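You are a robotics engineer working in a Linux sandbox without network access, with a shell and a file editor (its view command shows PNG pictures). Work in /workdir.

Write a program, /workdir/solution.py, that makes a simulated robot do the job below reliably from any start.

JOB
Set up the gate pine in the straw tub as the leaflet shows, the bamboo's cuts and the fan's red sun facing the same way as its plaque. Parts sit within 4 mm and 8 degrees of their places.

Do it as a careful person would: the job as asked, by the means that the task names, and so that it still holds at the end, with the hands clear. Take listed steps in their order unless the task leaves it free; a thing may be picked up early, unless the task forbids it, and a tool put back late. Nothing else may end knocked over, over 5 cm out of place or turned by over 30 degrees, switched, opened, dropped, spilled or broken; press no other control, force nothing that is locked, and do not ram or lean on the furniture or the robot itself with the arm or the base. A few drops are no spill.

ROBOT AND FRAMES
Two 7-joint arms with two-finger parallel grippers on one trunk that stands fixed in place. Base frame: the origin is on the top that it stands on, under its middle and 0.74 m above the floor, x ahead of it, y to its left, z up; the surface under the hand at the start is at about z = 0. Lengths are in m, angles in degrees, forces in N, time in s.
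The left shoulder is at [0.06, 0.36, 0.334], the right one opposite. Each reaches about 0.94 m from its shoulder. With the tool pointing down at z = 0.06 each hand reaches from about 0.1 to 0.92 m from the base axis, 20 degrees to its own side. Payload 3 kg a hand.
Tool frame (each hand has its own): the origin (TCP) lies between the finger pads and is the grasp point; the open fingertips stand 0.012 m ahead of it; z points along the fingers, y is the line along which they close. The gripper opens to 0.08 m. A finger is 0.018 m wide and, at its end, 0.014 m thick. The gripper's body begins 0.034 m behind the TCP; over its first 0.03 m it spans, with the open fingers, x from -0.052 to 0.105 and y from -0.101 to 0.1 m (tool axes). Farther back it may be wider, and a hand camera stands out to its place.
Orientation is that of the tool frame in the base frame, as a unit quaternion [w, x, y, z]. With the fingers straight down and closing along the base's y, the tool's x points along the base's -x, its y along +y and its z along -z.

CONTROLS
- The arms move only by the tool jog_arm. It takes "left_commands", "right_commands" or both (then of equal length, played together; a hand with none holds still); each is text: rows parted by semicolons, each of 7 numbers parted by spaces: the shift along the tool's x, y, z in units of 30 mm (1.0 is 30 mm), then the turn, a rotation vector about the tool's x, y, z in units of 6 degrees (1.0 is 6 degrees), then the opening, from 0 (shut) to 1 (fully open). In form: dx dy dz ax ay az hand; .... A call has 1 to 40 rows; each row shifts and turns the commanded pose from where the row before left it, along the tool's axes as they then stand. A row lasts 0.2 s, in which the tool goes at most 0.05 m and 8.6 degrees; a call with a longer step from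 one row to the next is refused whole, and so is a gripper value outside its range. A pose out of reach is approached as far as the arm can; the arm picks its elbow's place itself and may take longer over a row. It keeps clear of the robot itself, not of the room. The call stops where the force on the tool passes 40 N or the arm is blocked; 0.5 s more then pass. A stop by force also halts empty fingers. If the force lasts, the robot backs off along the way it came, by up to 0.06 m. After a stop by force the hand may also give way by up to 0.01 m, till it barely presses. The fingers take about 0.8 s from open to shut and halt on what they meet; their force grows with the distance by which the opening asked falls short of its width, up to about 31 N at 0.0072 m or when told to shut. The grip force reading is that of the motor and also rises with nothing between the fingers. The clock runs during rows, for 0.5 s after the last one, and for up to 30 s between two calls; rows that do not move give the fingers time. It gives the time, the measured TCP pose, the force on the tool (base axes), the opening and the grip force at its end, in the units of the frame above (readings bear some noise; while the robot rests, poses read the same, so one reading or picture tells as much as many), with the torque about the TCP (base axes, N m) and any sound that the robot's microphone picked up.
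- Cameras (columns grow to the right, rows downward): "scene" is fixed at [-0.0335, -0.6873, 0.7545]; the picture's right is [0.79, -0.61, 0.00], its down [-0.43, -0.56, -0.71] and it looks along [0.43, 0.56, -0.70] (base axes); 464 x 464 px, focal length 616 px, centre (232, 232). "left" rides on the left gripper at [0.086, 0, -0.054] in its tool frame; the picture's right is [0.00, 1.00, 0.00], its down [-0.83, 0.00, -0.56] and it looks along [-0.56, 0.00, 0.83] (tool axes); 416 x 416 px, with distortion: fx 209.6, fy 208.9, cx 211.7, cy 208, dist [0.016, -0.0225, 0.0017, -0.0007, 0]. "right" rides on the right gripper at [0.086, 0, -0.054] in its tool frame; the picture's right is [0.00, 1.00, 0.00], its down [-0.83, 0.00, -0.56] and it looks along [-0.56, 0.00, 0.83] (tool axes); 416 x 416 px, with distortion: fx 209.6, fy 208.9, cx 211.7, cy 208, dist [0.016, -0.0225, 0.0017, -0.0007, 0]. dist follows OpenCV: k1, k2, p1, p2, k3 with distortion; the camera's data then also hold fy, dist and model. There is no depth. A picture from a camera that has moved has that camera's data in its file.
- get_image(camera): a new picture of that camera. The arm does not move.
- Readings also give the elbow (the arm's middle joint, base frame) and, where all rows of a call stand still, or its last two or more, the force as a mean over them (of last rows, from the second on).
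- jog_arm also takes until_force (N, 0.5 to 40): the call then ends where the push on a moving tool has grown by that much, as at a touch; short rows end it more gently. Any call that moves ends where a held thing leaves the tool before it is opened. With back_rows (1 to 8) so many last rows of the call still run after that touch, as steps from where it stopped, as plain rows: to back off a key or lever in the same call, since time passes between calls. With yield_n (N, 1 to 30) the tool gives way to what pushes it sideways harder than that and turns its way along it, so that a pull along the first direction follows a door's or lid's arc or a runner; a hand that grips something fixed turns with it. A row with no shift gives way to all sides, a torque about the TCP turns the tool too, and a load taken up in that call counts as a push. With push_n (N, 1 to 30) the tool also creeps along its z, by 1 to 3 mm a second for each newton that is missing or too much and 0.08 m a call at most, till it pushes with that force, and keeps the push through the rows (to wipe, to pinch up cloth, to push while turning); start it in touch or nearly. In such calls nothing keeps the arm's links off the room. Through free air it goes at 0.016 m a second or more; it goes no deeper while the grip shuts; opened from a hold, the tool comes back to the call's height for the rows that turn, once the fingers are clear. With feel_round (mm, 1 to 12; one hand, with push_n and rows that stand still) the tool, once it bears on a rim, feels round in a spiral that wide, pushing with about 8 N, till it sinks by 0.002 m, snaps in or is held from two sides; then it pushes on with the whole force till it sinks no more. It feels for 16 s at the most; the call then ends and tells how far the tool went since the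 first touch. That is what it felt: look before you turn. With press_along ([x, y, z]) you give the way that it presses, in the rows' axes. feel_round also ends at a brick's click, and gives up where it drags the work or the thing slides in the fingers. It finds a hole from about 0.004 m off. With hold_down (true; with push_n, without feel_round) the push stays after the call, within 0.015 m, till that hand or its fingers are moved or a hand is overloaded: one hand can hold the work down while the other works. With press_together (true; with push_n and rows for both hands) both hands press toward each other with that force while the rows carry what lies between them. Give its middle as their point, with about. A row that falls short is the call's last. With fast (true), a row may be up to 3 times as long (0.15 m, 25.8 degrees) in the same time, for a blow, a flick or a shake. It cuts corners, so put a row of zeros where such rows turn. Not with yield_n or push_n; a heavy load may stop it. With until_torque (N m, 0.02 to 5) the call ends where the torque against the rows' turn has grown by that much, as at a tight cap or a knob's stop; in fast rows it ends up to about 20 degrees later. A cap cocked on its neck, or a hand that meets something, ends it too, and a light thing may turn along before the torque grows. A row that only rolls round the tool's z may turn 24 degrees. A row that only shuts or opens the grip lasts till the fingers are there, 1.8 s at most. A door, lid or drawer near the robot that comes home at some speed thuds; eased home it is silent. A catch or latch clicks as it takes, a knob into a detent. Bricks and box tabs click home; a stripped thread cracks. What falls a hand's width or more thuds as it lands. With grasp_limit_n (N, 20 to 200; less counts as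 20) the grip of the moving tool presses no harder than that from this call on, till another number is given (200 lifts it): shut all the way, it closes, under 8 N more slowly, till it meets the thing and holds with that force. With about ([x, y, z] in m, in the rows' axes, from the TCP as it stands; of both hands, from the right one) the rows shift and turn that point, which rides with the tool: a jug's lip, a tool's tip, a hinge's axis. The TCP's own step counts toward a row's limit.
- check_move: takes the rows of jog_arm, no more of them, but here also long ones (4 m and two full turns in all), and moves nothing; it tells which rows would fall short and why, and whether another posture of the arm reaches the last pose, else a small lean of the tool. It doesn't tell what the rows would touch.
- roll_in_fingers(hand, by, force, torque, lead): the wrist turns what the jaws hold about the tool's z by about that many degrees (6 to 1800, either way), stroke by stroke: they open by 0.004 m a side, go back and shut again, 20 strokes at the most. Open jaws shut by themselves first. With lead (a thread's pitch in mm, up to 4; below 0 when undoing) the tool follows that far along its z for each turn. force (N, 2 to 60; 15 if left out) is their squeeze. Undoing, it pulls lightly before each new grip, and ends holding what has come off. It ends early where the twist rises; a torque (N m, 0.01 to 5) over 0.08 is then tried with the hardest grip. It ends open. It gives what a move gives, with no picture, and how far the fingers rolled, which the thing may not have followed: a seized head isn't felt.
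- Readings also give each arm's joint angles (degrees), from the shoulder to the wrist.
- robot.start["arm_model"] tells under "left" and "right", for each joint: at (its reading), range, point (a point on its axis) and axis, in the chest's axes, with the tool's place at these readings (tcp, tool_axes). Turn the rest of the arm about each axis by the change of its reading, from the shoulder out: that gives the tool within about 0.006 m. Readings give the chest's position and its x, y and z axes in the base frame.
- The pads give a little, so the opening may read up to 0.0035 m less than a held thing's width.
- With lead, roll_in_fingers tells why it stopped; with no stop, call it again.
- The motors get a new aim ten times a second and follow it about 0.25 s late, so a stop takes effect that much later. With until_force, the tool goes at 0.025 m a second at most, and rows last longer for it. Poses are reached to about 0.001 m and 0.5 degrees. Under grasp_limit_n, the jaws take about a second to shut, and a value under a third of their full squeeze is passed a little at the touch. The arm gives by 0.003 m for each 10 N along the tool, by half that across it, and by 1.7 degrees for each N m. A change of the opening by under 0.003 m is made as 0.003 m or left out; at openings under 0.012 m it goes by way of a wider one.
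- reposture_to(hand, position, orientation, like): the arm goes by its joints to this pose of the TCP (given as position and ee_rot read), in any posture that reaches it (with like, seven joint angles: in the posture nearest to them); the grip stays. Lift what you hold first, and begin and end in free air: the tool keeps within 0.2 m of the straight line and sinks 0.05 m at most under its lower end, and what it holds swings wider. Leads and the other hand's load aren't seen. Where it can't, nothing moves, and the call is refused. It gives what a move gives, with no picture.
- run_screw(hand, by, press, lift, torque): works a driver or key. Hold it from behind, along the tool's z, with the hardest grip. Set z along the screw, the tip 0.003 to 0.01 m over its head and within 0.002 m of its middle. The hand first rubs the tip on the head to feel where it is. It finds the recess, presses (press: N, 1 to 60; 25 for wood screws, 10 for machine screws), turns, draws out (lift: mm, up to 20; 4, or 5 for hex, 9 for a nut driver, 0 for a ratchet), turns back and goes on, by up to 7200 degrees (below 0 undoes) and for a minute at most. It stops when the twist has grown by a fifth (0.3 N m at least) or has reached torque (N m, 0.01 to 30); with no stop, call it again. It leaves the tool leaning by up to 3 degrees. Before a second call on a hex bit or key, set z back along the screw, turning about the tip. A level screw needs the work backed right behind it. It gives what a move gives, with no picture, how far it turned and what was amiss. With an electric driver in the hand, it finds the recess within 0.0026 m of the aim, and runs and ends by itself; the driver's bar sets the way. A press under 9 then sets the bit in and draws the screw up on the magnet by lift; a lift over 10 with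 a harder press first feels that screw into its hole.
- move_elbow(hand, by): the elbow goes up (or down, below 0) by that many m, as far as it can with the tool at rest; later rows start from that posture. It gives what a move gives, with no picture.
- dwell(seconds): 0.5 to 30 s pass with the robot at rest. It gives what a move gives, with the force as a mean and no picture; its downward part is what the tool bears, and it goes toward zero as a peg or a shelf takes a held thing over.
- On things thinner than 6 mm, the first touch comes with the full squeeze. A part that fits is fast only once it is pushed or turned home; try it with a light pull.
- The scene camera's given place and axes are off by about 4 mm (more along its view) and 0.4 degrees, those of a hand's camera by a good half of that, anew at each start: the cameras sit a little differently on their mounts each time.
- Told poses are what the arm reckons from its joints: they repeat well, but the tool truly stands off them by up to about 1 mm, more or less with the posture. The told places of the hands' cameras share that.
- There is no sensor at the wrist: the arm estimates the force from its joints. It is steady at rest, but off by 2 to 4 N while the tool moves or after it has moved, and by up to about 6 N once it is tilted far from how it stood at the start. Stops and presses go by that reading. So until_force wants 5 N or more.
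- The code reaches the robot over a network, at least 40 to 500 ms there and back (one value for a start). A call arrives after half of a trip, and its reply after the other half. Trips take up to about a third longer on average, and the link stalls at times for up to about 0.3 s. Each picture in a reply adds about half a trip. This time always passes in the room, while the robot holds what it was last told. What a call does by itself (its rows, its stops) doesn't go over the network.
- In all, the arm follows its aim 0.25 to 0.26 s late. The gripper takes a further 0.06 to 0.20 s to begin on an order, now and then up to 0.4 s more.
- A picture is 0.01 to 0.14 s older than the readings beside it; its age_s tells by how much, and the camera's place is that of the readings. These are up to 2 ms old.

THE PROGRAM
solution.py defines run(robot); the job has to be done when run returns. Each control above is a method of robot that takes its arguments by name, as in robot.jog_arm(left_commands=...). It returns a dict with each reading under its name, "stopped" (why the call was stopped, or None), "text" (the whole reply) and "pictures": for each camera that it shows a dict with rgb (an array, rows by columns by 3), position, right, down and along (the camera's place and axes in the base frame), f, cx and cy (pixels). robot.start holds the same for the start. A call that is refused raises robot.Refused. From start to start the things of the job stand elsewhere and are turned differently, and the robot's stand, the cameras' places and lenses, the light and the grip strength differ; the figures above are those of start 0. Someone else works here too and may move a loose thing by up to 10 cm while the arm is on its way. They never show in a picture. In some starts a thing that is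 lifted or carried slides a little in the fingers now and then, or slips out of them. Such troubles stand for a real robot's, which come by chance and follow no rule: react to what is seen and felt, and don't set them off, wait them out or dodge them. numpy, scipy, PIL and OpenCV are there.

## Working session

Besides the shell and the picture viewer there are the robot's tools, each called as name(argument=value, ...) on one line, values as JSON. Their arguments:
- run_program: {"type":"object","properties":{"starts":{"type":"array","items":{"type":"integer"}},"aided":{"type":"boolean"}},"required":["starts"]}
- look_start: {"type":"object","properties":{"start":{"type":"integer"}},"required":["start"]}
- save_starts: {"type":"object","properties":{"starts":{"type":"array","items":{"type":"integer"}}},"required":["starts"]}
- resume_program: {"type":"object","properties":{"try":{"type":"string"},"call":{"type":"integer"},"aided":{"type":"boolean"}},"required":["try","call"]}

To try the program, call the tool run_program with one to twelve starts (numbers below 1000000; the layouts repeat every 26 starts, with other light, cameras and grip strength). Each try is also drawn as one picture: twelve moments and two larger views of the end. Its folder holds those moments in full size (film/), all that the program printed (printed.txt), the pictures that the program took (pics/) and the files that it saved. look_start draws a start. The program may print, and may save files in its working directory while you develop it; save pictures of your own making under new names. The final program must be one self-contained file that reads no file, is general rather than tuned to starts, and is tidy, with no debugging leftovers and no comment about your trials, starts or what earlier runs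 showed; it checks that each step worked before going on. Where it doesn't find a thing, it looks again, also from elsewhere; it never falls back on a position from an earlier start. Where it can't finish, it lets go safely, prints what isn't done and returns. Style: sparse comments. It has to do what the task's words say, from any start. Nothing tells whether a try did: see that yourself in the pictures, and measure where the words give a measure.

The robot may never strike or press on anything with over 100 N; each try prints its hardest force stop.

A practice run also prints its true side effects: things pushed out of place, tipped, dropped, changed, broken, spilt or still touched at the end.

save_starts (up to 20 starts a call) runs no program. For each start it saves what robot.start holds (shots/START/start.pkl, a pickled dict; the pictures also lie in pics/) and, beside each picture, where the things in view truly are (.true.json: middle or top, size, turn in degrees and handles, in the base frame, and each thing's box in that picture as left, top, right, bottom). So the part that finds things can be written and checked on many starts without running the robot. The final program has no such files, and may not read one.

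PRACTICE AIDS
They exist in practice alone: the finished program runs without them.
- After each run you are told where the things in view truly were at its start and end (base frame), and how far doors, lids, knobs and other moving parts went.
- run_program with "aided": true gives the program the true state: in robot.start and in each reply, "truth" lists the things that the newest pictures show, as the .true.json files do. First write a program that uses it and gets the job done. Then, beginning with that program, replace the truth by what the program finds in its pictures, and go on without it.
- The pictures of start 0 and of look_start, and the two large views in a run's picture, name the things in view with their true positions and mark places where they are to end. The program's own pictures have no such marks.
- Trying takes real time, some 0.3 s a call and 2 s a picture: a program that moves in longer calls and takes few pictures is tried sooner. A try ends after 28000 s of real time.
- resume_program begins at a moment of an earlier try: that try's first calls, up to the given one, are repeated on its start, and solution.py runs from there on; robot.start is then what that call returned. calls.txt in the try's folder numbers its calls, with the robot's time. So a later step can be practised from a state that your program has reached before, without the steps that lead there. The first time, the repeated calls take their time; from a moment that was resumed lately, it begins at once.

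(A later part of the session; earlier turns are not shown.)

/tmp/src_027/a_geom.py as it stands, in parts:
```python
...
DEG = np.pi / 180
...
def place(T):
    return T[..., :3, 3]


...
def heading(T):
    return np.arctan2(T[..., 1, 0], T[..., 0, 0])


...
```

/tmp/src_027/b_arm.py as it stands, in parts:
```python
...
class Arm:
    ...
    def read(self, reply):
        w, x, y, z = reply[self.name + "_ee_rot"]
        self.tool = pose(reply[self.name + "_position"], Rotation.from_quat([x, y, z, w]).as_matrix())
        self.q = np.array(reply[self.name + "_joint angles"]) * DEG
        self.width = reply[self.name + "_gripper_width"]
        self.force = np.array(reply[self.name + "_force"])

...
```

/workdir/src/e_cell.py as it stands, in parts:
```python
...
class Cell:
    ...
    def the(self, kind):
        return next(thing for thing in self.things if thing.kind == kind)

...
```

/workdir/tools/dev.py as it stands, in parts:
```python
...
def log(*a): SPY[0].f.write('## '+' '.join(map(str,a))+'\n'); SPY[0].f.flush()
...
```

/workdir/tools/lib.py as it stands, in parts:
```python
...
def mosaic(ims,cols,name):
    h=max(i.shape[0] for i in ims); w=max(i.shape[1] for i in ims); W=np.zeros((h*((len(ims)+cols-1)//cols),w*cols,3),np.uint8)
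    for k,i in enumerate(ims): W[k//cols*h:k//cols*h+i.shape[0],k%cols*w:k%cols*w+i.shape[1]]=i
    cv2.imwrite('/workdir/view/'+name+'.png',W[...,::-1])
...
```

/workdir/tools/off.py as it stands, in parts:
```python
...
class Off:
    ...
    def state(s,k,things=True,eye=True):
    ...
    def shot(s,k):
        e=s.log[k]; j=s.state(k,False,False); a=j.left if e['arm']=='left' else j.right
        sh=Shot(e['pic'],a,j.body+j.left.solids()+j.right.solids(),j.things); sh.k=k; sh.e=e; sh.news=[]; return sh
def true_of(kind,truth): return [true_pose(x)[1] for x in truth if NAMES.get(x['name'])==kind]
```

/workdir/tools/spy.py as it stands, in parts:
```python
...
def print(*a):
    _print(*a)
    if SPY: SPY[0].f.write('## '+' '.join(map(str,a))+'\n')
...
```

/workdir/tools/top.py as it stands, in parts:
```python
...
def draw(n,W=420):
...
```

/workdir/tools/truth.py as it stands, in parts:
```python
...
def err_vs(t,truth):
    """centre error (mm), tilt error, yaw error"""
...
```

run_program(starts=[180,181,183,190,194,196,198,200,202,203,205,212], aided=true)

```text
start 180: the program ran to its end; ended at 1998 s after 904 calls; force stops 0; side effects: none; picture: runs/029_start180/film.png
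truly, at the start (base frame, m): straw tub middle [0.301, -0.038, 0.038], turned 77.0 degrees; tall bamboo pole middle [0.28, 0.182, 0.125], turned -50.0 degrees; medium bamboo pole middle [0.285, 0.127, 0.108], turned -125.0 degrees; short bamboo pole middle [0.276, 0.236, 0.09], turned -65.0 degrees; straw rope ring middle [0.111, 0.172, 0.007], turned -64.0 degrees; pine sprig middle [0.121, 0.048, 0.019], turned 16.0 degrees; pine sprig middle [0.12, -0.128, 0.019], turned 164.0 degrees; berry sprig middle [-0.015, -0.214, 0.018], turned -31.0 degrees; ornamental cabbage middle [0.241, -0.482, 0.014], turned 17.0 degrees; gold fan middle [0.298, -0.353, 0.069], turned -109.0 degrees; leaflet middle [0.562, 0.049, 0.133], turned -92.0 degrees; twine ball middle [0.56, -0.56, 0.035], turned -90.0 degrees; pole stand middle [0.28, 0.182, 0.02], turned -85.0 degrees; sprig stand middle [0.251, -0.288, 0.021], turned -84.0 degrees; clay flower pot middle [0.56, 0.48, 0.07], turned -90.0 degrees
truly, at the end (base frame, m): straw tub middle [0.301, -0.038, 0.038], turned 77.0 degrees; tall bamboo pole middle [0.277, -0.033, 0.147], turned 76.0 degrees; medium bamboo pole middle [0.305, -0.056, 0.13], turned 78.0 degrees; short bamboo pole middle [0.312, -0.024, 0.112], turned 76.0 degrees; straw rope ring middle [0.299, -0.037, 0.082], turned -160.0 degrees; pine sprig middle [0.26, -0.096, 0.108], turned 58.0 degrees; pine sprig middle [0.29, 0.033, 0.108], turned -25.0 degrees; berry sprig middle [0.325, -0.102, 0.091], turned 93.0 degrees; ornamental cabbage middle [0.367, -0.053, 0.078], turned -107.0 degrees; gold fan middle [0.35, 0.01, 0.093], turned 77.0 degrees
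the short pole did not go in
The gate pine is set up.

start 181: the program ran to its end; ended at 1737 s after 781 calls; force stops 0; side effects: none; picture: runs/029_start181/film.png
truly, at the start (base frame, m): straw tub middle [0.402, -0.096, 0.038], turned -6.0 degrees; tall bamboo pole middle [0.361, 0.126, 0.125], turned -63.0 degrees; medium bamboo pole middle [0.353, 0.071, 0.108], turned -138.0 degrees; short bamboo pole middle [0.368, 0.18, 0.09], turned -78.0 degrees; straw rope ring middle [0.142, 0.004, 0.007], turned 82.0 degrees; pine sprig middle [0.268, -0.485, 0.019], turned 61.0 degrees; pine sprig middle [0.456, -0.298, 0.019], turned 3.0 degrees; berry sprig middle [0.078, -0.207, 0.018], turned 109.0 degrees; ornamental cabbage middle [0.202, -0.208, 0.014], turned 171.0 degrees; gold fan middle [0.368, -0.443, 0.069], turned -116.0 degrees; leaflet middle [0.633, -0.125, 0.133], turned -86.0 degrees; sprig stand middle [0.329, -0.372, 0.021], turned -91.0 degrees; pole stand middle [0.361, 0.126, 0.02], turned -98.0 degrees; twine ball middle [0.66, -0.61, 0.035], turned -90.0 degrees
truly, at the end (base frame, m): straw tub middle [0.402, -0.096, 0.038], turned -6.0 degrees; tall bamboo pole middle [0.405, -0.071, 0.147], turned -6.0 degrees; medium bamboo pole middle [0.385, -0.103, 0.13], turned -5.0 degrees; short bamboo pole middle [0.417, -0.106, 0.112], turned -5.0 degrees; straw rope ring middle [0.402, -0.094, 0.082], turned -88.0 degrees; pine sprig middle [0.47, -0.076, 0.108], turned 140.0 degrees; pine sprig middle [0.339, -0.062, 0.108], turned 58.0 degrees; berry sprig middle [0.341, -0.127, 0.091], turned -136.0 degrees; ornamental cabbage middle [0.394, -0.163, 0.078], turned 159.0 degrees; gold fan middle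 [0.455, -0.14, 0.093], turned -6.0 degrees
The gate pine is set up.

start 183: the program ran to its end; ended at 1522 s after 691 calls; force stops 0; side effects: none; picture: runs/029_start183/film.png
truly, at the start (base frame, m): straw tub middle [0.256, 0.101, 0.038], turned -158.0 degrees; tall bamboo pole middle [0.452, 0.352, 0.125], turned -56.0 degrees; medium bamboo pole middle [0.451, 0.297, 0.108], turned -131.0 degrees; short bamboo pole middle [0.453, 0.407, 0.09], turned -71.0 degrees; straw rope ring middle [0.264, 0.388, 0.007], turned 16.0 degrees; pine sprig middle [0.355, -0.328, 0.019], turned -82.0 degrees; pine sprig middle [0.476, 0.02, 0.019], turned 144.0 degrees; berry sprig middle [0.461, -0.178, 0.018], turned -51.0 degrees; ornamental cabbage middle [0.123, -0.139, 0.014], turned 52.0 degrees; gold fan middle [0.36, -0.22, 0.069], turned -115.0 degrees; leaflet middle [0.675, 0.029, 0.133], turned -89.0 degrees; pole stand middle [0.452, 0.352, 0.02], turned -91.0 degrees; clay flower pot middle [0.66, 0.63, 0.07], turned -90.0 degrees
truly, at the end (base frame, m): straw tub middle [0.256, 0.101, 0.038], turned -158.0 degrees; tall bamboo pole middle [0.266, 0.078, 0.147], turned -158.0 degrees; medium bamboo pole middle [0.269, 0.115, 0.13], turned -159.0 degrees; short bamboo pole middle [0.238, 0.102, 0.112], turned -158.0 degrees; straw rope ring middle [0.256, 0.1, 0.082], turned -178.0 degrees; pine sprig middle [0.205, 0.051, 0.108], turned -161.0 degrees; pine sprig middle [0.327, 0.102, 0.108], turned -79.0 degrees; berry sprig middle [0.294, 0.158, 0.091], turned 14.0 degrees; ornamental cabbage middle [0.23, 0.162, 0.078], turned -52.0 degrees; gold fan middle [0.189, 0.114, 0.093], turned -158.0 degrees
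The gate pine is set up.

start 190: the program ran to its end; ended at 1762 s after 737 calls; force stops 0; side effects: none; picture: runs/029_start190/film.png
truly, at the start (base frame, m): straw tub middle [0.38, 0.006, 0.038], turned 108.0 degrees; tall bamboo pole middle [0.387, 0.262, 0.125], turned -54.0 degrees; medium bamboo pole middle [0.388, 0.207, 0.108], turned -129.0 degrees; short bamboo pole middle [0.386, 0.317, 0.09], turned -69.0 degrees; straw rope ring middle [0.19, 0.27, 0.007], turned 26.0 degrees; pine sprig middle [0.403, -0.141, 0.019], turned -134.0 degrees; pine sprig middle [0.47, -0.398, 0.019], turned 60.0 degrees; berry sprig middle [0.472, -0.283, 0.018], turned -103.0 degrees; ornamental cabbage middle [0.146, -0.068, 0.014], turned -164.0 degrees; gold fan middle [0.36, -0.32, 0.069], turned -115.0 degrees; leaflet middle [0.663, 0.009, 0.133], turned -93.0 degrees; pole stand middle [0.387, 0.262, 0.02], turned -89.0 degrees; clay flower pot middle [0.66, 0.53, 0.07], turned -90.0 degrees; twine ball middle [0.66, -0.51, 0.035], turned -90.0 degrees; sprig stand middle [0.32, -0.25, 0.021], turned -90.0 degrees
truly, at the end (base frame, m): straw tub middle [0.38, 0.006, 0.038], turned 108.0 degrees; tall bamboo pole middle [0.356, -0.002, 0.147], turned 108.0 degrees; medium bamboo pole middle [0.393, -0.007, 0.13], turned 108.0 degrees; short bamboo pole middle [0.382, 0.024, 0.112], turned 108.0 degrees; straw rope ring middle [0.378, 0.004, 0.082], turned -172.0 degrees; pine sprig middle [0.335, 0.062, 0.108], turned -36.0 degrees; pine sprig middle [0.376, -0.065, 0.108], turned -139.0 degrees; berry sprig middle [0.433, -0.037, 0.091], turned 116.0 degrees; ornamental cabbage middle [0.444, 0.027, 0.078], turned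 64.0 degrees; gold fan middle [0.399, 0.072, 0.093], turned 108.0 degrees
no view of the short pole
no view of the medium pole
The gate pine is set up.

start 194: the program ran to its end; ended at 1971 s after 863 calls; force stops 0; side effects: none; picture: runs/029_start194/film.png
truly, at the start (base frame, m): straw tub middle [0.347, -0.01, 0.038], turned -90.0 degrees; tall bamboo pole middle [0.34, 0.252, 0.125], turned -52.0 degrees; medium bamboo pole middle [0.343, 0.197, 0.108], turned -127.0 degrees; short bamboo pole middle [0.338, 0.307, 0.09], turned -67.0 degrees; straw rope ring middle [0.146, 0.151, 0.007], turned 103.0 degrees; pine sprig middle [0.481, -0.011, 0.019], turned 159.0 degrees; pine sprig middle [0.186, -0.258, 0.019], turned -156.0 degrees; berry sprig middle [0.165, -0.061, 0.018], turned -170.0 degrees; ornamental cabbage middle [0.376, -0.423, 0.014], turned -102.0 degrees; gold fan middle [0.427, -0.291, 0.069], turned -112.0 degrees; leaflet middle [0.645, -0.018, 0.133], turned -91.0 degrees; twine ball middle [0.66, -0.51, 0.035], turned -90.0 degrees; sprig stand middle [0.383, -0.223, 0.021], turned -87.0 degrees
truly, at the end (base frame, m): straw tub middle [0.329, 0.008, 0.038], turned -91.0 degrees; tall bamboo pole middle [0.355, 0.007, 0.147], turned -87.0 degrees; medium bamboo pole middle [0.322, 0.025, 0.13], turned -91.0 degrees; short bamboo pole middle [0.32, -0.01, 0.112], turned -90.0 degrees; straw rope ring middle [0.333, 0.007, 0.082], turned -71.0 degrees; pine sprig middle [0.358, 0.072, 0.108], turned -131.0 degrees; pine sprig middle [0.354, -0.059, 0.108], turned -146.0 degrees; berry sprig middle [0.294, 0.066, 0.091], turned -85.0 degrees; ornamental cabbage middle [0.263, 0.009, 0.078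], turned -157.0 degrees; gold fan middle [0.29, -0.049, 0.093], turned -91.0 degrees
the right arm did not get through: out of reach
the right arm did not get through: out of reach
The gate pine is set up.

start 196: the program ran to its end; ended at 1970 s after 873 calls; force stops 0; side effects: none; picture: runs/029_start196/film.png
truly, at the start (base frame, m): straw tub middle [0.38, 0.099, 0.038], turned 95.0 degrees; tall bamboo pole middle [0.369, 0.332, 0.125], turned -71.0 degrees; medium bamboo pole middle [0.353, 0.28, 0.108], turned -146.0 degrees; short bamboo pole middle [0.384, 0.385, 0.09], turned -86.0 degrees; straw rope ring middle [0.187, 0.252, 0.007], turned -35.0 degrees; pine sprig middle [0.153, 0.036, 0.019], turned 74.0 degrees; pine sprig middle [0.432, -0.333, 0.019], turned -91.0 degrees; berry sprig middle [0.106, -0.199, 0.018], turned -13.0 degrees; ornamental cabbage middle [0.403, -0.086, 0.014], turned 174.0 degrees; gold fan middle [0.36, -0.22, 0.069], turned -115.0 degrees; pole stand middle [0.369, 0.332, 0.02], turned -106.0 degrees; leaflet middle [0.648, 0.079, 0.133], turned -94.0 degrees; sprig stand middle [0.32, -0.15, 0.021], turned -90.0 degrees; clay flower pot middle [0.66, 0.63, 0.07], turned -90.0 degrees; twine ball middle [0.66, -0.41, 0.035], turned -90.0 degrees
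truly, at the end (base frame, m): straw tub middle [0.38, 0.099, 0.038], turned 94.0 degrees; tall bamboo pole middle [0.355, 0.096, 0.147], turned 94.0 degrees; medium bamboo pole middle [0.389, 0.082, 0.13], turned 93.0 degrees; short bamboo pole middle [0.386, 0.116, 0.112], turned 94.0 degrees; straw rope ring middle [0.377, 0.099, 0.082], turned 96.0 degrees; pine sprig middle [0.348, 0.162, 0.108], turned -38.0 degrees; pine sprig middle [0.356, 0.029, 0.108], turned -131.0 degrees; berry sprig middle [0.421, 0.044, 0.091], turned 87.0 degrees; ornamental cabbage middle [0.446, 0.104, 0.078], turned 29.0 degrees; gold fan middle [0.412, 0.159, 0.093], turned 96.0 degrees
the right arm has no way down with the cabbage
the cabbage did not go in
The gate pine is set up.

start 198: the program ran to its end; ended at 2742 s after 1195 calls; force stops 0; side effects: none; picture: runs/029_start198/film.png
truly, at the start (base frame, m): straw tub middle [0.347, -0.11, 0.038], turned -90.0 degrees; tall bamboo pole middle [0.433, 0.12, 0.125], turned -33.0 degrees; medium bamboo pole middle [0.454, 0.069, 0.108], turned -108.0 degrees; short bamboo pole middle [0.412, 0.171, 0.09], turned -48.0 degrees; straw rope ring middle [0.168, 0.153, 0.007], turned -102.0 degrees; pine sprig middle [0.176, -0.015, 0.019], turned 111.0 degrees; pine sprig middle [0.476, -0.087, 0.019], turned 1.0 degrees; berry sprig middle [0.208, -0.406, 0.018], turned -29.0 degrees; ornamental cabbage middle [0.196, -0.261, 0.014], turned -119.0 degrees; gold fan middle [0.463, -0.38, 0.069], turned -90.0 degrees; leaflet middle [0.662, -0.021, 0.133], turned -84.0 degrees; pole stand middle [0.433, 0.12, 0.02], turned -68.0 degrees; sprig stand middle [0.398, -0.333, 0.021], turned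 -65.0 degrees; clay flower pot middle [0.66, 0.43, 0.07], turned -90.0 degrees
truly, at the end (base frame, m): straw tub middle [0.347, -0.11, 0.038], turned -90.0 degrees; tall bamboo pole middle [0.372, -0.109, 0.147], turned -90.0 degrees; medium bamboo pole middle [0.339, -0.094, 0.13], turned -90.0 degrees; short bamboo pole middle [0.34, -0.126, 0.112], turned -90.0 degrees; straw rope ring middle [0.35, -0.111, 0.082], turned -111.0 degrees; pine sprig middle [0.374, -0.044, 0.108], turned 3.0 degrees; pine sprig middle [0.374, -0.176, 0.108], turned 86.0 degrees; berry sprig middle [0.208, -0.406, 0.018], turned -29.0 degrees; ornamental cabbage middle [0.196, -0.261, 0.014], turned -119.0 degrees; gold fan middle [0.224, 0.191, 0.005], turned 155.0 degrees
the medium pole slipped out of the right hand
Not done: fan, cabbage, berry

start 200: the program ran to its end; ended at 1386 s after 650 calls; force stops 0; side effects: none; picture: runs/029_start200/film.png
truly, at the start (base frame, m): straw tub middle [0.181, -0.036, 0.038], turned 84.0 degrees; tall bamboo pole middle [0.371, 0.223, 0.125], turned -53.0 degrees; medium bamboo pole middle [0.372, 0.168, 0.108], turned -128.0 degrees; short bamboo pole middle [0.369, 0.278, 0.09], turned -68.0 degrees; straw rope ring middle [0.132, 0.162, 0.007], turned -94.0 degrees; pine sprig middle [0.537, -0.215, 0.019], turned 175.0 degrees; pine sprig middle [0.424, -0.452, 0.019], turned 85.0 degrees; berry sprig middle [0.386, -0.037, 0.018], turned 31.0 degrees; ornamental cabbage middle [0.461, -0.352, 0.014], turned -78.0 degrees; gold fan middle [0.347, -0.33, 0.069], turned -117.0 degrees; leaflet middle [0.588, 0.113, 0.133], turned -88.0 degrees; twine ball middle [0.66, -0.51, 0.035],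 turned -90.0 degrees; sprig stand middle [0.309, -0.259, 0.021], turned -92.0 degrees; pole stand middle [0.371, 0.223, 0.02], turned -88.0 degrees
truly, at the end (base frame, m): straw tub middle [0.181, -0.036, 0.038], turned 84.0 degrees; tall bamboo pole middle [0.157, -0.033, 0.147], turned 83.0 degrees; medium bamboo pole middle [0.188, -0.055, 0.13], turned 88.0 degrees; short bamboo pole middle [0.19, -0.02, 0.112], turned 84.0 degrees; straw rope ring middle [0.179, -0.036, 0.082], turned 155.0 degrees; pine sprig middle [0.148, -0.099, 0.108], turned 32.0 degrees; pine sprig middle [0.161, 0.034, 0.108], turned -20.0 degrees; berry sprig middle [0.211, -0.096, 0.091], turned -171.0 degrees; ornamental cabbage middle [0.248, -0.043, 0.078], turned -126.0 degrees; gold fan middle [0.224, 0.017, 0.093], turned 84.0 degrees
The gate pine is set up.

start 202: the program ran to its end; ended at 2039 s after 881 calls; force stops 0; side effects: none; picture: runs/029_start202/film.png
truly, at the start (base frame, m): straw tub middle [0.18, 0.037, 0.038], turned -116.0 degrees; tall bamboo pole middle [0.354, 0.316, 0.125], turned -25.0 degrees; medium bamboo pole middle [0.382, 0.268, 0.108], turned -100.0 degrees; short bamboo pole middle [0.327, 0.364, 0.09], turned -40.0 degrees; straw rope ring middle [0.194, 0.268, 0.007], turned 99.0 degrees; pine sprig middle [0.418, -0.064, 0.019], turned -117.0 degrees; pine sprig middle [0.383, 0.03, 0.019], turned -89.0 degrees; berry sprig middle [0.389, -0.173, 0.018], turned 97.0 degrees; ornamental cabbage middle [0.435, -0.26, 0.014], turned -98.0 degrees; gold fan middle [0.259, -0.267, 0.069], turned -114.0 degrees; clay flower pot middle [0.61, 0.58, 0.07], turned -90.0 degrees; leaflet middle [0.578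, 0.072, 0.133], turned -89.0 degrees; pole stand middle [0.354, 0.316, 0.02], turned -60.0 degrees; twine ball middle [0.61, -0.46, 0.035], turned -90.0 degrees
truly, at the end (base frame, m): straw tub middle [0.18, 0.037, 0.038], turned -116.0 degrees; tall bamboo pole middle [0.202, 0.027, 0.147], turned -117.0 degrees; medium bamboo pole middle [0.18, 0.055, 0.13], turned -115.0 degrees; short bamboo pole middle [0.165, 0.026, 0.112], turned -115.0 degrees; straw rope ring middle [0.18, 0.034, 0.082], turned 32.0 degrees; pine sprig middle [0.175, -0.033, 0.108], turned -129.0 degrees; pine sprig middle [0.232, 0.085, 0.108], turned -69.0 degrees; berry sprig middle [0.171, 0.104, 0.091], turned 32.0 degrees; ornamental cabbage middle [0.12, 0.066, 0.078], turned -160.0 degrees; gold fan middle [0.121, 0.001, 0.093], turned -116.0 degrees
no way to push the ring
no way to push the ring
no way to push the ring
no way to push the ring
no way to push the ring
no way to push the ring
no way to push the ring
no view of the fan
The gate pine is set up.

start 203: the program ran to its end; ended at 822 s after 248 calls; force stops 0; side effects: none; picture: runs/029_start203/film.png
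truly, at the start (base frame, m): straw tub middle [0.347, -0.01, 0.038], turned -90.0 degrees; tall bamboo pole middle [0.335, 0.28, 0.125], turned -40.0 degrees; medium bamboo pole middle [0.349, 0.227, 0.108], turned -115.0 degrees; short bamboo pole middle [0.321, 0.333, 0.09], turned -55.0 degrees; straw rope ring middle [0.18, 0.207, 0.007], turned 13.0 degrees; pine sprig middle [0.448, 0.1, 0.019], turned 0.0 degrees; pine sprig middle [0.439, -0.201, 0.019], turned 173.0 degrees; berry sprig middle [0.158, -0.011, 0.018], turned -165.0 degrees; ornamental cabbage middle [0.489, -0.384, 0.015], turned 126.0 degrees; gold fan middle [0.354, -0.346, 0.069], turned -111.0 degrees; leaflet middle [0.668, 0.086, 0.133], turned -88.0 degrees; sprig stand middle [0.31, -0.279, 0.021], turned -86.0 degrees; twine ball middle [0.66, -0.51, 0.035], turned -90.0 degrees; pole stand middle [0.335, 0.28, 0.02], turned -75.0 degrees
truly, at the end (base frame, m): straw tub middle [0.347, -0.01, 0.038], turned -90.0 degrees; tall bamboo pole middle [0.372, -0.01, 0.147], turned -90.0 degrees; medium bamboo pole middle [0.34, 0.006, 0.13], turned -89.0 degrees; short bamboo pole middle [0.321, 0.333, 0.09], turned -55.0 degrees; straw rope ring middle [0.18, 0.207, 0.007], turned 13.0 degrees; pine sprig middle [0.448, 0.1, 0.019], turned 0.0 degrees; pine sprig middle [0.439, -0.201, 0.019], turned 173.0 degrees; berry sprig middle [0.158, -0.011, 0.018], turned -165.0 degrees; ornamental cabbage middle [0.489, -0.384, 0.015], turned 126.0 degrees; gold fan middle [0.354, -0.346, 0.069], turned -111.0 degrees
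the left arm was stopped on its way: stopped (left hand): the arm was blocked; the commanded pose is
no grip for the short pole
no grip for the short pole
no grip for the short pole
no grip for the short pole
no grip for the short pole
no grip for the short pole
no grip for the short pole
Not done: short pole, left pine, right pine, fan, cabbage, berry, ring

start 205: the program ran to its end; ended at 1535 s after 724 calls; force stops 0; side effects: none; picture: runs/029_start205/film.png
truly, at the start (base frame, m): straw tub middle [0.391, 0.124, 0.038], turned 88.0 degrees; tall bamboo pole middle [0.339, 0.38, 0.125], turned -46.0 degrees; medium bamboo pole middle [0.347, 0.326, 0.108], turned -121.0 degrees; short bamboo pole middle [0.33, 0.435, 0.09], turned -61.0 degrees; straw rope ring middle [0.193, 0.137, 0.007], turned -131.0 degrees; pine sprig middle [0.398, -0.097, 0.061], turned 100.0 degrees; pine sprig middle [0.127, -0.116, 0.019], turned 170.0 degrees; berry sprig middle [0.476, -0.136, 0.018], turned -85.0 degrees; ornamental cabbage middle [0.492, -0.029, 0.014], turned 112.0 degrees; gold fan middle [0.36, -0.22, 0.069], turned -115.0 degrees; leaflet middle [0.677, 0.055, 0.133], turned -89.0 degrees; pole stand middle [0.339, 0.38, 0.02], turned -81.0 degrees; clay flower pot middle [0.66, 0.63, 0.07], turned -90.0 degrees; sprig stand middle [0.32, -0.15, 0.021], turned -90.0 degrees
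truly, at the end (base frame, m): straw tub middle [0.391, 0.124, 0.038], turned 88.0 degrees; tall bamboo pole middle [0.366, 0.125, 0.147], turned 88.0 degrees; medium bamboo pole middle [0.399, 0.108, 0.13], turned 88.0 degrees; short bamboo pole middle [0.4, 0.141, 0.112], turned 88.0 degrees; straw rope ring middle [0.388, 0.126, 0.082], turned -73.0 degrees; pine sprig middle [0.361, 0.06, 0.108], turned -76.0 degrees; pine sprig middle [0.367, 0.191, 0.108], turned -18.0 degrees; berry sprig middle [0.425, 0.066, 0.091], turned -138.0 degrees; ornamental cabbage middle [0.458, 0.121, 0.078], turned -107.0 degrees; gold fan middle [0.431, 0.18, 0.093], turned 89.0 degrees
The gate pine is set up.

start 212: the program ran to its end; ended at 1828 s after 701 calls; force stops 0; side effects: none; picture: runs/029_start212/film.png
truly, at the start (base frame, m): straw tub middle [0.356, 0.016, 0.038], turned -102.0 degrees; tall bamboo pole middle [0.395, 0.246, 0.125], turned -67.0 degrees; medium bamboo pole middle [0.384, 0.192, 0.108], turned -142.0 degrees; short bamboo pole middle [0.405, 0.3, 0.09], turned -82.0 degrees; straw rope ring middle [0.13, 0.106, 0.007], turned -10.0 degrees; pine sprig middle [0.153, -0.052, 0.019], turned 17.0 degrees; pine sprig middle [0.461, -0.142, 0.019], turned 122.0 degrees; berry sprig middle [0.195, -0.393, 0.04], turned -53.0 degrees; ornamental cabbage middle [0.486, -0.268, 0.014], turned -117.0 degrees; gold fan middle [0.307, -0.339, 0.069], turned -113.0 degrees; leaflet middle [0.666, -0.004, 0.133], turned -86.0 degrees; pole stand middle [0.395, 0.246, 0.02], turned -102.0 degrees; sprig stand middle [0.265, -0.27, 0.021], turned -88.0 degrees; twine ball middle [0.66, -0.51, 0.035], turned -90.0 degrees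; clay flower pot middle [0.66, 0.53, 0.07], turned -90.0 degrees
truly, at the end (base frame, m): straw tub middle [0.356, 0.016, 0.038], turned -102.0 degrees; tall bamboo pole middle [0.38, 0.011, 0.147], turned -103.0 degrees; medium bamboo pole middle [0.352, 0.034, 0.13], turned -102.0 degrees; short bamboo pole middle [0.346, 0.001, 0.112], turned -103.0 degrees; straw rope ring middle [0.359, 0.015, 0.082], turned -89.0 degrees; pine sprig middle [0.397, 0.074, 0.108], turned -37.0 degrees; pine sprig middle [0.367, -0.055, 0.108], turned -159.0 degrees; berry sprig middle [0.332, 0.079, 0.091], turned -39.0 degrees; ornamental cabbage middle [0.291, 0.03, 0.078], turned 57.0 degrees; gold fan middle [0.307, -0.033, 0.093], turned -102.0 degrees
the right arm did not get through: out of reach
The gate pine is set up.
```

```bash
cd /workdir; grep -n -B16 -A12 "was stopped on its way" runs/029_start203/spy.txt | cut -c1-330; grep "^##" runs/029_start203/spy.txt | cut -c1-150 | tail -42
```

```text
135-## plan_pick medium pole medium pole left price 6.9 at [-1.0, 4.0, 106.0] lean 90 w28 cpu 1
136-## ===== medium pole medium pole t=267
137-99 jog_arm {'right_commands': '3 rows'} t=277.6 p=[0.3658, -0.0392, 0.2906] q=[-12, -40, 56, 153, 68, 47, -56] w=0.0801 F=[-1.9, 1.2, 0.7]  
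138-100 reposture_to {'hand': 'right', 'like': [0, -55, 0, 125, 0, 100, 0]} t=280.4 p=[0.3029, -0.3607, 0.6032] q=[0, -55, 0, 125, 0, 100, 0] w=0.0801 F=[0.2, 0.6, 1.5]  
139-101 reposture_to {'hand': 'left', 'like': [16, -10, -30, 153, 40, 70, -45]} t=283.0 p=[0.3901, 0.3178, 0.2037] q=[14, -9, -28, 153, 41, 70, -45] w=0.0796 F=[3.1, -0.6, -0.5]  
140-102 jog_arm {'left_commands': '0.2883 0.0898 0.1589 -0.0417 0.0101 0.0137 1.0000'} t=284.3 p=[0.3797, 0.3169, 0.2004] q=[14, -11, -28, 155, 40, 69, -45] w=0.0796 F=[2.5, -1.4, -1.4]  
141-103 get_image {'camera': 'left'} shot 28
142-104 jog_arm {'left_commands': '-0.2526 -0.1177 -0.1541 -0.0071 0.0223 0.0145 1.0000'} t=286.7 p=[0.3892, 0.317, 0.205] q=[14, -10, -28, 153, 40, 70, -44] w=0.0796 F=[3.4, -0.1, -1.9]  
143-105 reposture_to {'hand': 'left', 'like': [31, 15, -22, 122, 24, 98, -56]} t=289.0 p=[0.4238, 0.2237, 0.2117] q=[29, 15, -20, 122, 23, 97, -56] w=0.0796 F=[2.4, -0.6, -2.1]  
144-106 jog_arm {'left_commands': '4 rows'} t=290.8 p=[0.4242, 0.2249, 0.1612] q=[28, 21, -19, 122, 25, 92, -58] w=0.0796 F=[1.3, -1.5, -1.4]  
145-107 get_image {'camera': 'left'} shot 29
146-## fit medium pole [28, 29] ok q [0.74, 0.7] sd [0.85, 0.6, 0.45] 0.7 e[-1.3, -1.7, 0.1] t0.4 y-0.3 tub 
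147-## plan_pick medium pole medium pole left price 6.9 at [0.0, 4.0, 106.0] lean 90 w28 cpu 1
148-108 jog_arm {'left_commands': '2 rows'} t=296.7 p=[0.4241, 0.2249, 0.1613] q=[28, 21, -19, 122, 25, 92, -58] w=0.0416 F=[1.4, -1.6, -1.4]  
149-109 reposture_to {'hand': 'left', 'like': [0, -55, 0, 125, 0, 100, 0]} t=300.3 p=[0.3031, 0.3605, 0.6037] q=[0, -55, 0, 125, 0, 100, 0] w=0.0416 F=[2.1, -0.8, -2.1]  
150-110 reposture_to {'hand': 'left', 'like': [12, 50, 15, 93, -4, 129, 8]} t=304.2 p=[0.4282, 0.2043, 0.1852] q=[12, 41, 12, 96, -4, 126, 7] w=0.0416 F=[0.1, 0.3, -0.4]  stopped (left hand): the arm was blocked; the commanded pose is now the measured one
151:## PRINT the left arm was stopped on its way: stopped (left hand): the arm was blocked; the commanded pose is now the measured one
152-111 jog_arm {'left_commands': '0.1737 -0.1101 0.2500 0.0133 -0.0057 0.0066 0.5250'} t=305.4 p=[0.4192, 0.2045, 0.1896] q=[12, 40, 13, 98, -3, 126, 7] w=0.0416 F=[2.0, -0.3, -2.0]  
153-112 reposture_to {'hand': 'left', 'like': [0, -55, 0, 125, 0, 100, 0]} t=309.3 p=[0.303, 0.3601, 0.6027] q=[1, -55, 0, 125, 0, 100, 0] w=0.0416 F=[3.7, -1.9, -2.5]  
154-113 jog_arm {'left_commands': '2 rows'} t=311.1 p=[0.3031, 0.36, 0.6026] q=[1, -55, 0, 125, 0, 100, 0] w=0.0796 F=[5.0, -0.7, -2.2]  
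155-114 reposture_to {'hand': 'left', 'like': [17, -10, -31, 155, 40, 69, -45]} t=313.7 p=[0.3808, 0.3153, 0.1986] q=[15, -10, -29, 155, 41, 69, -45] w=0.0796 F=[3.5, 0.8, -1.2]  
156-## MOVED leaflet [0.668, 0.086, 0.133] -88.0 -> [0.679, 0.085, 0.133] -89.0 0
157-115 get_image {'camera': 'left'} shot 30
158-116 reposture_to {'hand': 'left', 'like': [31, 16, -23, 122, 24, 98, -56]} t=317.1 p=[0.4245, 0.2223, 0.2104] q=[30, 15, -21, 122, 23, 97, -56] w=0.0796 F=[2.4, 0.1, -1.8]  
159-117 jog_arm {'left_commands': '4 rows'} t=318.9 p=[0.4239, 0.2221, 0.1592] q=[29, 21, -19, 122, 25, 92, -59] w=0.0796 F=[1.8, -0.9, -1.6]  
160-118 get_image {'camera': 'left'} shot 31
161-## fit medium pole [30, 31] ok q [0.72, 0.68] sd [0.84, 0.61, 0.45] 0.7 e[-1.3, -1.5, 0.2] t0.3 y0.0 tub 
162-## plan_pick medium pole medium pole right price 7.0 at [1.0, 4.0, 106.0] lean 90 w28 cpu 1
163-119 jog_arm {'left_commands': '4 rows'} t=325.0 p=[0.4232, 0.2225, 0.21] q=[29, 15, -20, 122, 23, 97, -55] w=0.0796 F=[1.8, 0.3, -4.6]  
## plan_place left price 3.7 at [-1.0, 2.0, 169.0] lean 26 w28 again
## slippage 0.0 e[-1.9, -0.2, 0.6] t0.2 y-0.8
## fit medium pole [46, 47] ok q [0.63, 0.7] sd [0.7, 0.82, 0.3] 0.7 e[-0.8, 0.5, 0.3] t0.7 y-0.4 tub e[-1.3, 0.8, -0.5] t0.0 y-0.1
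## misfit medium pole 0.28 [2.  2.3 0.3] 0.8
## ===== short pole short pole t=474
## fit short pole [48, 49] ok q [0.6, 0.73] sd [0.7, 0.66, 0.46] 0.5 e[-1.5, 1.7, -0.4] t1.2 y0.9 tub 
## plan_pick short pole short pole None cpu 1
## plan_pick short pole short pole None cpu 1
## SHOVE None
## PRINT no grip for the short pole
## fit short pole [50, 51] ok q [0.67, 0.81] sd [0.64, 0.69, 0.41] 0.5 e[-1.2, -0.6, 1.3] t0.7 y0.7 tub 
## plan_pick short pole short pole None cpu 1
## plan_pick short pole short pole None cpu 1
## SHOVE None
## PRINT no grip for the short pole
## fit short pole [52, 53] ok q [0.49, 0.8] sd [0.69, 0.73, 0.47] 0.7 e[-3.1, 0.2, 2.1] t0.8 y0.1 tub 
## plan_pick short pole short pole None cpu 1
## plan_pick short pole short pole None cpu 1
## SHOVE None
## PRINT no grip for the short pole
## fit short pole [54, 55] ok q [0.63, 0.73] sd [0.73, 0.68, 0.45] 0.5 e[-1.2, 0.2, -0.3] t0.8 y0.9 tub 
## plan_pick short pole short pole None cpu 1
## plan_pick short pole short pole None cpu 1
## SHOVE None
## PRINT no grip for the short pole
## fit short pole [56, 57] ok q [0.68, 0.82] sd [0.63, 0.69, 0.41] 0.5 e[-1.2, -0.5, 1.3] t0.7 y0.7 tub 
## plan_pick short pole short pole None cpu 1
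## plan_pick short pole short pole None cpu 1
## SHOVE None
## PRINT no grip for the short pole
## fit short pole [58, 59] ok q [0.44, 0.8] sd [0.71, 0.74, 0.46] 0.8 e[-3.2, 0.2, 2.0] t0.7 y0.0 tub 
## plan_pick short pole short pole None cpu 1
## plan_pick short pole short pole None cpu 1
## SHOVE None
## PRINT no grip for the short pole
## fit short pole [60, 61] ok q [0.46, 0.74] sd [0.93, 0.64, 0.55] 0.9 e[-2.8, 1.5, 1.9] t1.3 y-0.2 tub 
## plan_pick short pole short pole None cpu 1
## plan_pick short pole short pole None cpu 1
## SHOVE None
## PRINT no grip for the short pole
## PRINT Not done: short pole, left pine, right pine, fan, cabbage, berry, ring
## END real 2075 cpu 385 pics 62
```

```bash
cd /workdir; grep "^##" runs/029_start198/spy.txt | cut -c4-150 | sed -n '/===== fan/,$p' | head -150
```

```text
===== fan fan t=1417
fit fan [146, 147] ok q [0.91, 0.61] sd [0.69, 0.57, 0.45] 0.4 e[2.4, 0.8, -1.7] t1.6 y5.3 !!! tub 
plan_pick fan fan left price 5.7 at [-1.0, -6.0, 76.0] lean 60 w10 cpu 12
plan_place left price 1.4 at [-1.0, -6.0, 76.0] lean 60 w10 
insert
fit fan [151, 152, 150] ok q [0.72, 0.7, 0.55] sd [0.4, 0.38, 0.31] 0.2 e[1.3, 1.1, 0.6] t-0.2 y-0.4 tub e[1.6, 0.7, -0.5] t0.0 y-0.0
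gauge 2.6
plan_place left price 1.5 at [-0.0, -6.0, 74.0] lean 59 w10 again
slippage 0.0 e[1.4, 1.1, 0.2] t0.2 y0.2
fit fan [156, 157] ok q [0.87, 0.75] sd [0.65, 0.58, 0.28] 0.4 e[1.2, 2.2, -0.4] t-0.7 y-0.5 tub e[1.2, 1.7, -0.5] t0.0 y-0.1
misfit fan 4.95 [-0.5 -0.6  0.1] 39.6
plan_pick fan fan right price 12.4 at [-2.0, -2.0, 73.0] lean 75 w10 cpu 24
plan_place None 
plan_handover ('left price 0.0 at [10.0, 0.0, 119.0] lean 45 w5', np.float64(5.6)) cpu 6
hand_over
fit fan [161, 162, 160] ok q [0.89, 0.66, 0.58] sd [0.42, 0.4, 0.33] 0.2 e[0.5, 0.4, 2.1] t-0.2 y-0.6 tub 
gauge 3.2
slippage 13.7 e[3.3, 7.3, -0.3] t2.4 y3.4 !!!
plan_place None 
plan_handover ('left price 0.0 at [10.0, 0.0, 119.0] lean 45 w5', np.float64(6.1)) cpu 6
hand_over
fit fan [167, 168, 166] ok q [0.89, 0.68, 0.61] sd [0.39, 0.38, 0.32] 0.2 e[-0.3, 0.3, 1.7] t0.2 y0.4 tub e[0.3, -0.1, -0.5] t0.0 y-0.2
gauge 14.9
plan_place None 
plan_handover ('left price 0.0 at [10.0, 0.0, 119.0] lean 45 w5', np.float64(5.6)) cpu 6
hand_over
fit fan [171, 172, 170] ok q [0.89, 0.68, 0.58] sd [0.42, 0.4, 0.33] 0.2 e[0.6, 1.2, 1.2] t-0.3 y0.0 tub 
gauge 1.6
slippage 13.5 e[3.4, 7.0, -1.0] t2.3 y3.4 !!!
plan_place None 
plan_handover ('left price 0.0 at [10.0, 0.0, 119.0] lean 45 w5', np.float64(6.0)) cpu 6
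hand_over
fit fan [177, 178, 176] ok q [0.89, 0.7, 0.57] sd [0.41, 0.39, 0.32] 0.2 e[0.1, 0.8, 1.3] t0.2 y-0.0 tub e[0.9, -0.7, -0.5] t0.0 y-0.0
gauge 14.4
plan_place None 
plan_handover ('left price 0.0 at [10.0, 0.0, 119.0] lean 45 w5', np.float64(5.6)) cpu 6
hand_over
fit fan [181, 182, 180] ok q [0.89, 0.68, 0.55] sd [0.42, 0.4, 0.33] 0.2 e[-0.0, 0.7, 1.3] t-0.6 y-0.5 tub 
gauge 1.4
slippage 14.9 e[2.4, 7.0, -2.1] t1.3 y4.3 !!!
plan_place None 
plan_handover ('left price 0.0 at [10.0, 0.0, 119.0] lean 45 w5', np.float64(6.4)) cpu 6
hand_over
fit fan [187, 188, 186] ok q [0.88, 0.69, 0.6] sd [0.42, 0.38, 0.33] 0.2 e[0.3, 1.0, 1.5] t-0.1 y-0.1 tub e[-0.0, -0.7, -0.5] t0.0 y0.0
gauge 16.5
plan_place None 
plan_handover ('left price 0.0 at [10.0, 0.0, 119.0] lean 45 w5', np.float64(5.6)) cpu 6
hand_over
fit fan [191, 192, 190] ok q [0.9, 0.67, 0.58] sd [0.41, 0.4, 0.33] 0.2 e[0.5, 0.7, 1.6] t-0.2 y0.1 tub 
gauge 1.6
slippage 15.1 e[2.9, 6.9, -0.3] t2.5 y4.2 !!!
plan_place None 
plan_handover ('left price 0.0 at [10.0, 0.0, 119.0] lean 45 w5', np.float64(6.0)) cpu 7
hand_over
fit fan [197, 198, 196] ok q [0.88, 0.69, 0.56] sd [0.42, 0.38, 0.33] 0.2 e[-0.2, 0.8, 0.7] t-0.2 y0.6 tub e[0.6, -0.4, -0.5] t0.0 y-0.0
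gauge 16.1
plan_place None 
plan_handover ('left price 0.0 at [10.0, 0.0, 119.0] lean 45 w5', np.float64(5.6)) cpu 7
hand_over
fit fan [201, 202, 200] ok q [0.82, 0.75, 0.59] sd [0.44, 0.35, 0.35] 0.2 e[-0.8, 1.1, 1.2] t-0.0 y-0.1 tub e[0.1, 0.2, -0.5] t0.0 y-0.2
gauge 1.4
slippage 16.1 e[5.2, 6.0, 1.4] t3.6 y6.4 !!!
plan_place None 
plan_handover ('left price 0.0 at [10.0, 0.0, 119.0] lean 45 w5', np.float64(6.0)) cpu 6
hand_over
fit fan [207, 208, 206] ok q [0.89, 0.69, 0.58] sd [0.42, 0.38, 0.33] 0.2 e[0.3, 1.1, 1.6] t-0.1 y0.3 tub e[0.9, -0.3, -0.5] t0.0 y-0.0
gauge 16.7
plan_place None 
plan_handover ('left price 0.0 at [10.0, 0.0, 119.0] lean 45 w5', np.float64(5.5)) cpu 6
hand_over
fit fan [211, 212, 210] ok q [0.83, 0.75, 0.6] sd [0.44, 0.35, 0.35] 0.2 e[-0.8, 0.8, 2.3] t0.1 y-0.0 tub e[0.2, 0.4, -0.5] t0.0 y-0.3
gauge 0.9
slippage 15.2 e[5.3, 5.1, 2.4] t3.9 y6.3 !!!
plan_place None 
plan_handover ('left price 0.0 at [10.0, 0.0, 119.0] lean 45 w5', np.float64(5.9)) cpu 6
hand_over
fit fan [217, 218, 216] ok q [0.89, 0.7, 0.57] sd [0.42, 0.38, 0.33] 0.2 e[-0.1, 0.9, 0.9] t0.5 y0.4 tub e[0.8, -0.1, -0.5] t0.0 y0.1
gauge 16.7
plan_place None 
plan_handover ('left price 0.0 at [10.0, 0.0, 119.0] lean 45 w5', np.float64(5.6)) cpu 6
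hand_over
fit fan [221, 222, 220] ok q [0.82, 0.75, 0.58] sd [0.45, 0.35, 0.36] 0.2 e[-0.3, 1.2, 1.0] t0.1 y0.4 tub e[0.3, 0.6, -0.5] t0.0 y-0.1
gauge 1.4
slippage 12.4 e[4.1, 4.8, 1.6] t3.3 y5.2 !!!
plan_place None 
plan_handover ('left price 0.0 at [10.0, 0.0, 119.0] lean 45 w5', np.float64(5.7)) cpu 6
hand_over
fit fan [227, 228, 226] ok q [0.89, 0.69, 0.56] sd [0.42, 0.38, 0.33] 0.2 e[0.1, 0.2, 0.8] t0.1 y0.1 tub e[0.6, -0.3, -0.5] t0.0 y0.1
gauge 14.0
plan_place None 
plan_handover ('left price 0.0 at [10.0, 0.0, 119.0] lean 45 w5', np.float64(5.6)) cpu 6
hand_over
fit fan [231, 232, 230] ok q [0.83, 0.77, 0.6] sd [0.44, 0.35, 0.35] 0.2 e[-1.1, 1.3, 2.1] t-0.2 y0.4 tub e[-0.2, 0.5, -0.5] t0.0 y-0.3
gauge 1.5
slippage 13.6 e[4.8, 5.0, 2.1] t3.3 y5.3 !!!
plan_place None 
plan_handover ('left price 0.0 at [10.0, 0.0, 119.0] lean 45 w5', np.float64(5.8)) cpu 6
hand_over
fit fan [237, 238, 236] ok q [0.89, 0.7, 0.55] sd [0.42, 0.38, 0.33] 0.2 e[0.2, 0.3, 1.3] t0.1 y0.1 tub e[0.6, -0.4, -0.5] t0.0 y0.0
gauge 14.5
plan_place None 
plan_handover ('left price 0.0 at [10.0, 0.0, 119.0] lean 45 w5', np.float64(5.5)) cpu 6
hand_over
fit fan [241, 242, 240] ok q [0.81, 0.76, 0.66] sd [0.45, 0.35, 0.36] 0.2 e[-0.6, 1.0, 2.0] t0.3 y0.5 tub e[0.2, 0.5, -0.5] t0.0 y-0.1
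gauge 1.1
slippage 13.3 e[3.4, 4.4, 2.1] t3.8 y6.4 !!!
plan_place None 
plan_handover ('left price 0.0 at [10.0, 0.0, 119.0] lean 45 w5', np.float64(5.7)) cpu 6
hand_over
fit fan [247, 248, 246] ok q [0.89, 0.65, 0.66] sd [0.4, 0.46, 0.34] 0.2 e[0.7, 1.3, 0.8] t-0.1 y0.7 tub e[1.3, 0.2, -0.5] t0.0 y0.1
gauge 16.1
plan_place None 
plan_handover ('left price 0.0 at [10.0, 0.0, 119.0] lean 45 w5', np.float64(5.5)) cpu 6
hand_over
fit fan [251, 252, 250] ok q [0.87, 0.64, 0.58] sd [0.41, 0.46, 0.35] 0.2 e[0.3, 1.3, 2.3] t-0.3 y0.5 tub 
gauge 2.2
slippage 12.4 e[3.1, 5.9, -0.1] t2.3 y4.5 !!!
plan_place None 
plan_handover ('left price 0.0 at [10.0, 0.0, 119.0] lean 45 w5', np.float64(5.6)) cpu 6
hand_over
fit fan [257, 258, 256] ok q [0.9, 0.67, 0.67] sd [0.4, 0.45, 0.33] 0.2 e[0.1, 0.9, 1.1] t0.4 y0.4 tub e[1.3, 0.0, -0.5] t0.0 y-0.2
gauge 13.3
plan_place None 
plan_handover ('left price 0.0 at [10.0, 0.0, 119.0] lean 45 w5', np.float64(5.5)) cpu 6
hand_over
fit fan [261, 262, 260] ok q [0.9, 0.65, 0.56] sd [0.41, 0.41, 0.34] 0.2 e[0.8, 1.7, 1.4] t0.3 y0.3 tub 
gauge 1.4
slippage 11.8 e[5.0, 5.4, -1.3] t3.7 y3.4 !!!
plan_place None 
plan_handover ('left price 0.0 at [10.0, 0.0, 119.0] lean 45 w5', np.float64(5.5)) cpu 6
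hand_over
fit fan [267, 268, 266] ok q [0.89, 0.68, 0.67] sd [0.4, 0.42, 0.31] 0.2 e[0.6, 0.4, 1.2] t-0.2 y0.4 tub e[1.3, -0.6, -0.5] t0.0 y-0.3
gauge 12.1
plan_place None 
plan_handover ('left price 0.0 at [10.0, 0.0, 119.0] lean 45 w5', np.float64(5.5)) cpu 6
hand_over
fit fan [271, 272, 270] ok q [0.86, 0.67, 0.57] sd [0.4, 0.45, 0.35] 0.2 e[0.4, 1.6, 1.7] t0.2 y0.3 tub 
gauge 1.2
slippage 13.1 e[4.7, 6.2, -1.3] t3.7 y4.0 !!!
plan_place None 
plan_handover ('left price 0.0 at [10.0, 0.0, 119.0] lean 45 w5', np.float64(5.5)) cpu 6
hand_over
fit fan [277, 278, 276] ok q [0.9, 0.68, 0.65] sd [0.4, 0.45, 0.34] 0.2 e[0.0, 0.5, 0.9] t-0.2 y0.1 tub e[0.7, -0.4, -0.5] t0.0 y-0.3
gauge 14.7
plan_place None 
plan_handover ('left price 0.0 at [10.0, 0.0, 119.0] lean 45 w5', np.float64(5.5)) cpu 6
hand_over
fit fan [281, 282, 280] ok q [0.87, 0.67, 0.57] sd [0.4, 0.45, 0.35] 0.2 e[1.0, 1.5, 1.7] t-0.5 y0.4 tub 
gauge 1.3
slippage 13.2 e[3.9, 6.8, -0.9] t2.1 y3.6 !!!
```

```bash
cd /workdir; grep "^##" runs/029_start203/spy.txt | cut -c4-150 | head -34; cat > /tmp/t1.py <<'EOF'
exec(open('/workdir/tools/off.py').read())
o=Off('029_start203')
j=o.state(28)
for t in j.things:
    if t.pose is not None:
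        e=err_vs(t,o.log[28]['truth']); print(t.kind,t.lost,place(t.pose).round(3),round(heading(t.pose)/DEG),e and (e[0].round(0),round(e[1]),round(e[2])))
ims=[]
for k in range(0,8):
    s=o.shot(k); j=o.state(28); L=j.the('leaflet'); T=true_of('leaflet',o.log[k]['truth'])
    ims.append(draw(s,[(L,L.pose,(255,0,0))]+[(L,x,(0,0,255)) for x in T],scale=1))
mosaic(ims,4,'a203')
EOF
python3 /tmp/t1.py
```

```text
overview
find tub q0.78 e[-0.9, 1.5, -0.5] t0.0 y0.1
find leaflet q0.60 e[-527.0, -133.6, -0.5] t0.0 y4.0 !!!
find corner q0.62 [ 0.795  0.69  -0.   ]
find sprig stand q0.76 e[-0.9, 2.4, -0.0] t0.0 y-0.4
find pole stand q0.70 e[-1.0, 2.1, -0.0] t0.0 y0.2
find pot q0.57 e[-3.6, 6.1, 0.0] t0.0 y0.0 !!!
find twine q0.61 e[-4.6, 7.3, -0.0] t0.0 y0.0 !!!
find tall pole q0.56 e[-1.9, -0.4, 2.4] t0.5 y1.4
find medium pole q0.62 e[-0.6, 1.9, -0.4] t1.8 y-0.3
find short pole q0.61 e[-2.8, 0.3, 1.6] t0.8 y0.5
find ring q0.80 e[-4.4, 1.0, -0.5] t0.0 y0.0
find pine q0.85 e[-1.6, 1.0, -0.1] t-0.2 y0.0
find pine q0.78 e[-1.8, 0.1, -0.5] t-1.2 y0.0
find berry q0.36 e[499.0, 256.2, 117.6] t50.8 y0.0 !!!
find cabbage q0.54 e[2.2, -0.8, -0.0] t0.3 y0.0
find fan q0.45 e[-1.0, 0.8, 1.3] t1.7 y0.3
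calibrated e[-1.4, 0.1, -0.5] t0.0 y-0.1 [[2.0, -0.0, -4.3], [-1.1, 1.3, -0.2]]
poles ['e[-2.1, -0.0, 2.2] t0.4 y-1.8', 'e[-1.6, 0.2, 1.5] t0.3 y-4.3 !!!', 'e[-2.6, -0.3, 2.2] t1.3 y1.2']
===== tall pole tall pole t=155
fit tall pole [16, 17] ok q [0.58, 0.76] sd [0.61, 0.94, 0.42] 0.7 e[-2.6, -0.1, 1.9] t0.6 y0.1 tub 
plan_pick tall pole tall pole left price 0.8 at [-1.0, 4.0, 186.0] lean 64 w28 cpu 1
plan_place left price 0.5 at [-1.0, 4.0, 186.0] lean 64 w29 
insert
fit tall pole [21, 22, 20] ok q [0.82, 0.74, 0.47] sd [0.48, 0.53, 0.29] 0.6 e[-1.1, 0.1, 1.0] t0.1 y-0.2 tub e[-1.5, 0.5, -0.5] t0.0 y0.0
gauge 3.4
plan_place left price 0.5 at [-0.0, 4.0, 186.0] lean 65 w28 again
NEWS cabbage e[-2.4, 4.2, -0.0] t0.3 y0.0
slippage 0.0 e[-0.8, 0.5, 1.0] t0.4 y0.3
fit tall pole [26, 27] ok q [0.75, 0.72] sd [0.65, 0.62, 0.29] 0.4 e[-1.5, 0.5, 1.0] t0.3 y0.0 tub e[-1.8, 0.6, -0.5] t0.0 y0.0
misfit tall pole 0.03 [-0.2 -0.2  0.5] -0.0
plan_pick medium pole medium pole left price 6.9 at [-1.0, 4.0, 106.0] lean 90 w28 cpu 1
plan_pick short pole short pole None cpu 1
plan_pick short pole short pole None cpu 1
tub False [ 0.348 -0.009  0.   ] -90 (array([-2.,  1., -0.]), 0, 0)
leaflet False [ 0.141 -0.048  0.   ] -83 (array([-527., -134.,   -0.]), 0, 5)
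corner False [ 0.798  0.69  -0.   ] 0 None
sprig stand False [ 0.309 -0.278 -0.   ] 94 (array([-1.,  1., -0.]), 0, 0)
pole stand False [ 0.333  0.28  -0.   ] 105 (array([-2.,  0., -0.]), 0, 0)
pot False [0.661 0.533 0.   ] 52 (array([1., 3., 0.]), 0, 0)
twine False [ 0.654 -0.504 -0.   ] -146 (array([-6.,  6., -0.]), 0, 0)
tall pole False [ 0.37  -0.009  0.03 ] -90 (array([-2.,  0.,  1.]), 0, 0)
medium pole False [0.348 0.227 0.01 ] -119 (array([-2.,  0.,  2.]), 0, -4)
short pole False [0.319 0.331 0.01 ] -54 (array([-3., -0.,  2.]), 1, 1)
ring False [0.176 0.208 0.007] 0 (array([-4.,  1., -0.]), 0, 0)
pine False [ 0.429 -0.277  0.019] -4 (array([-2.,  1., -0.]), 0, 0)
pine False [0.446 0.178 0.017] 0 (array([-2.,  0., -0.]), -1, 0)
berry False [0.622 0.262 0.183] -60 (array([499., 256., 118.]), 51, 0)
cabbage False [ 0.447 -0.406  0.004] -52 (array([-2.,  4., -0.]), 0, 0)
fan False [ 0.352 -0.347  0.008] -111 (array([-1.,  1.,  1.]), 2, 0)
```

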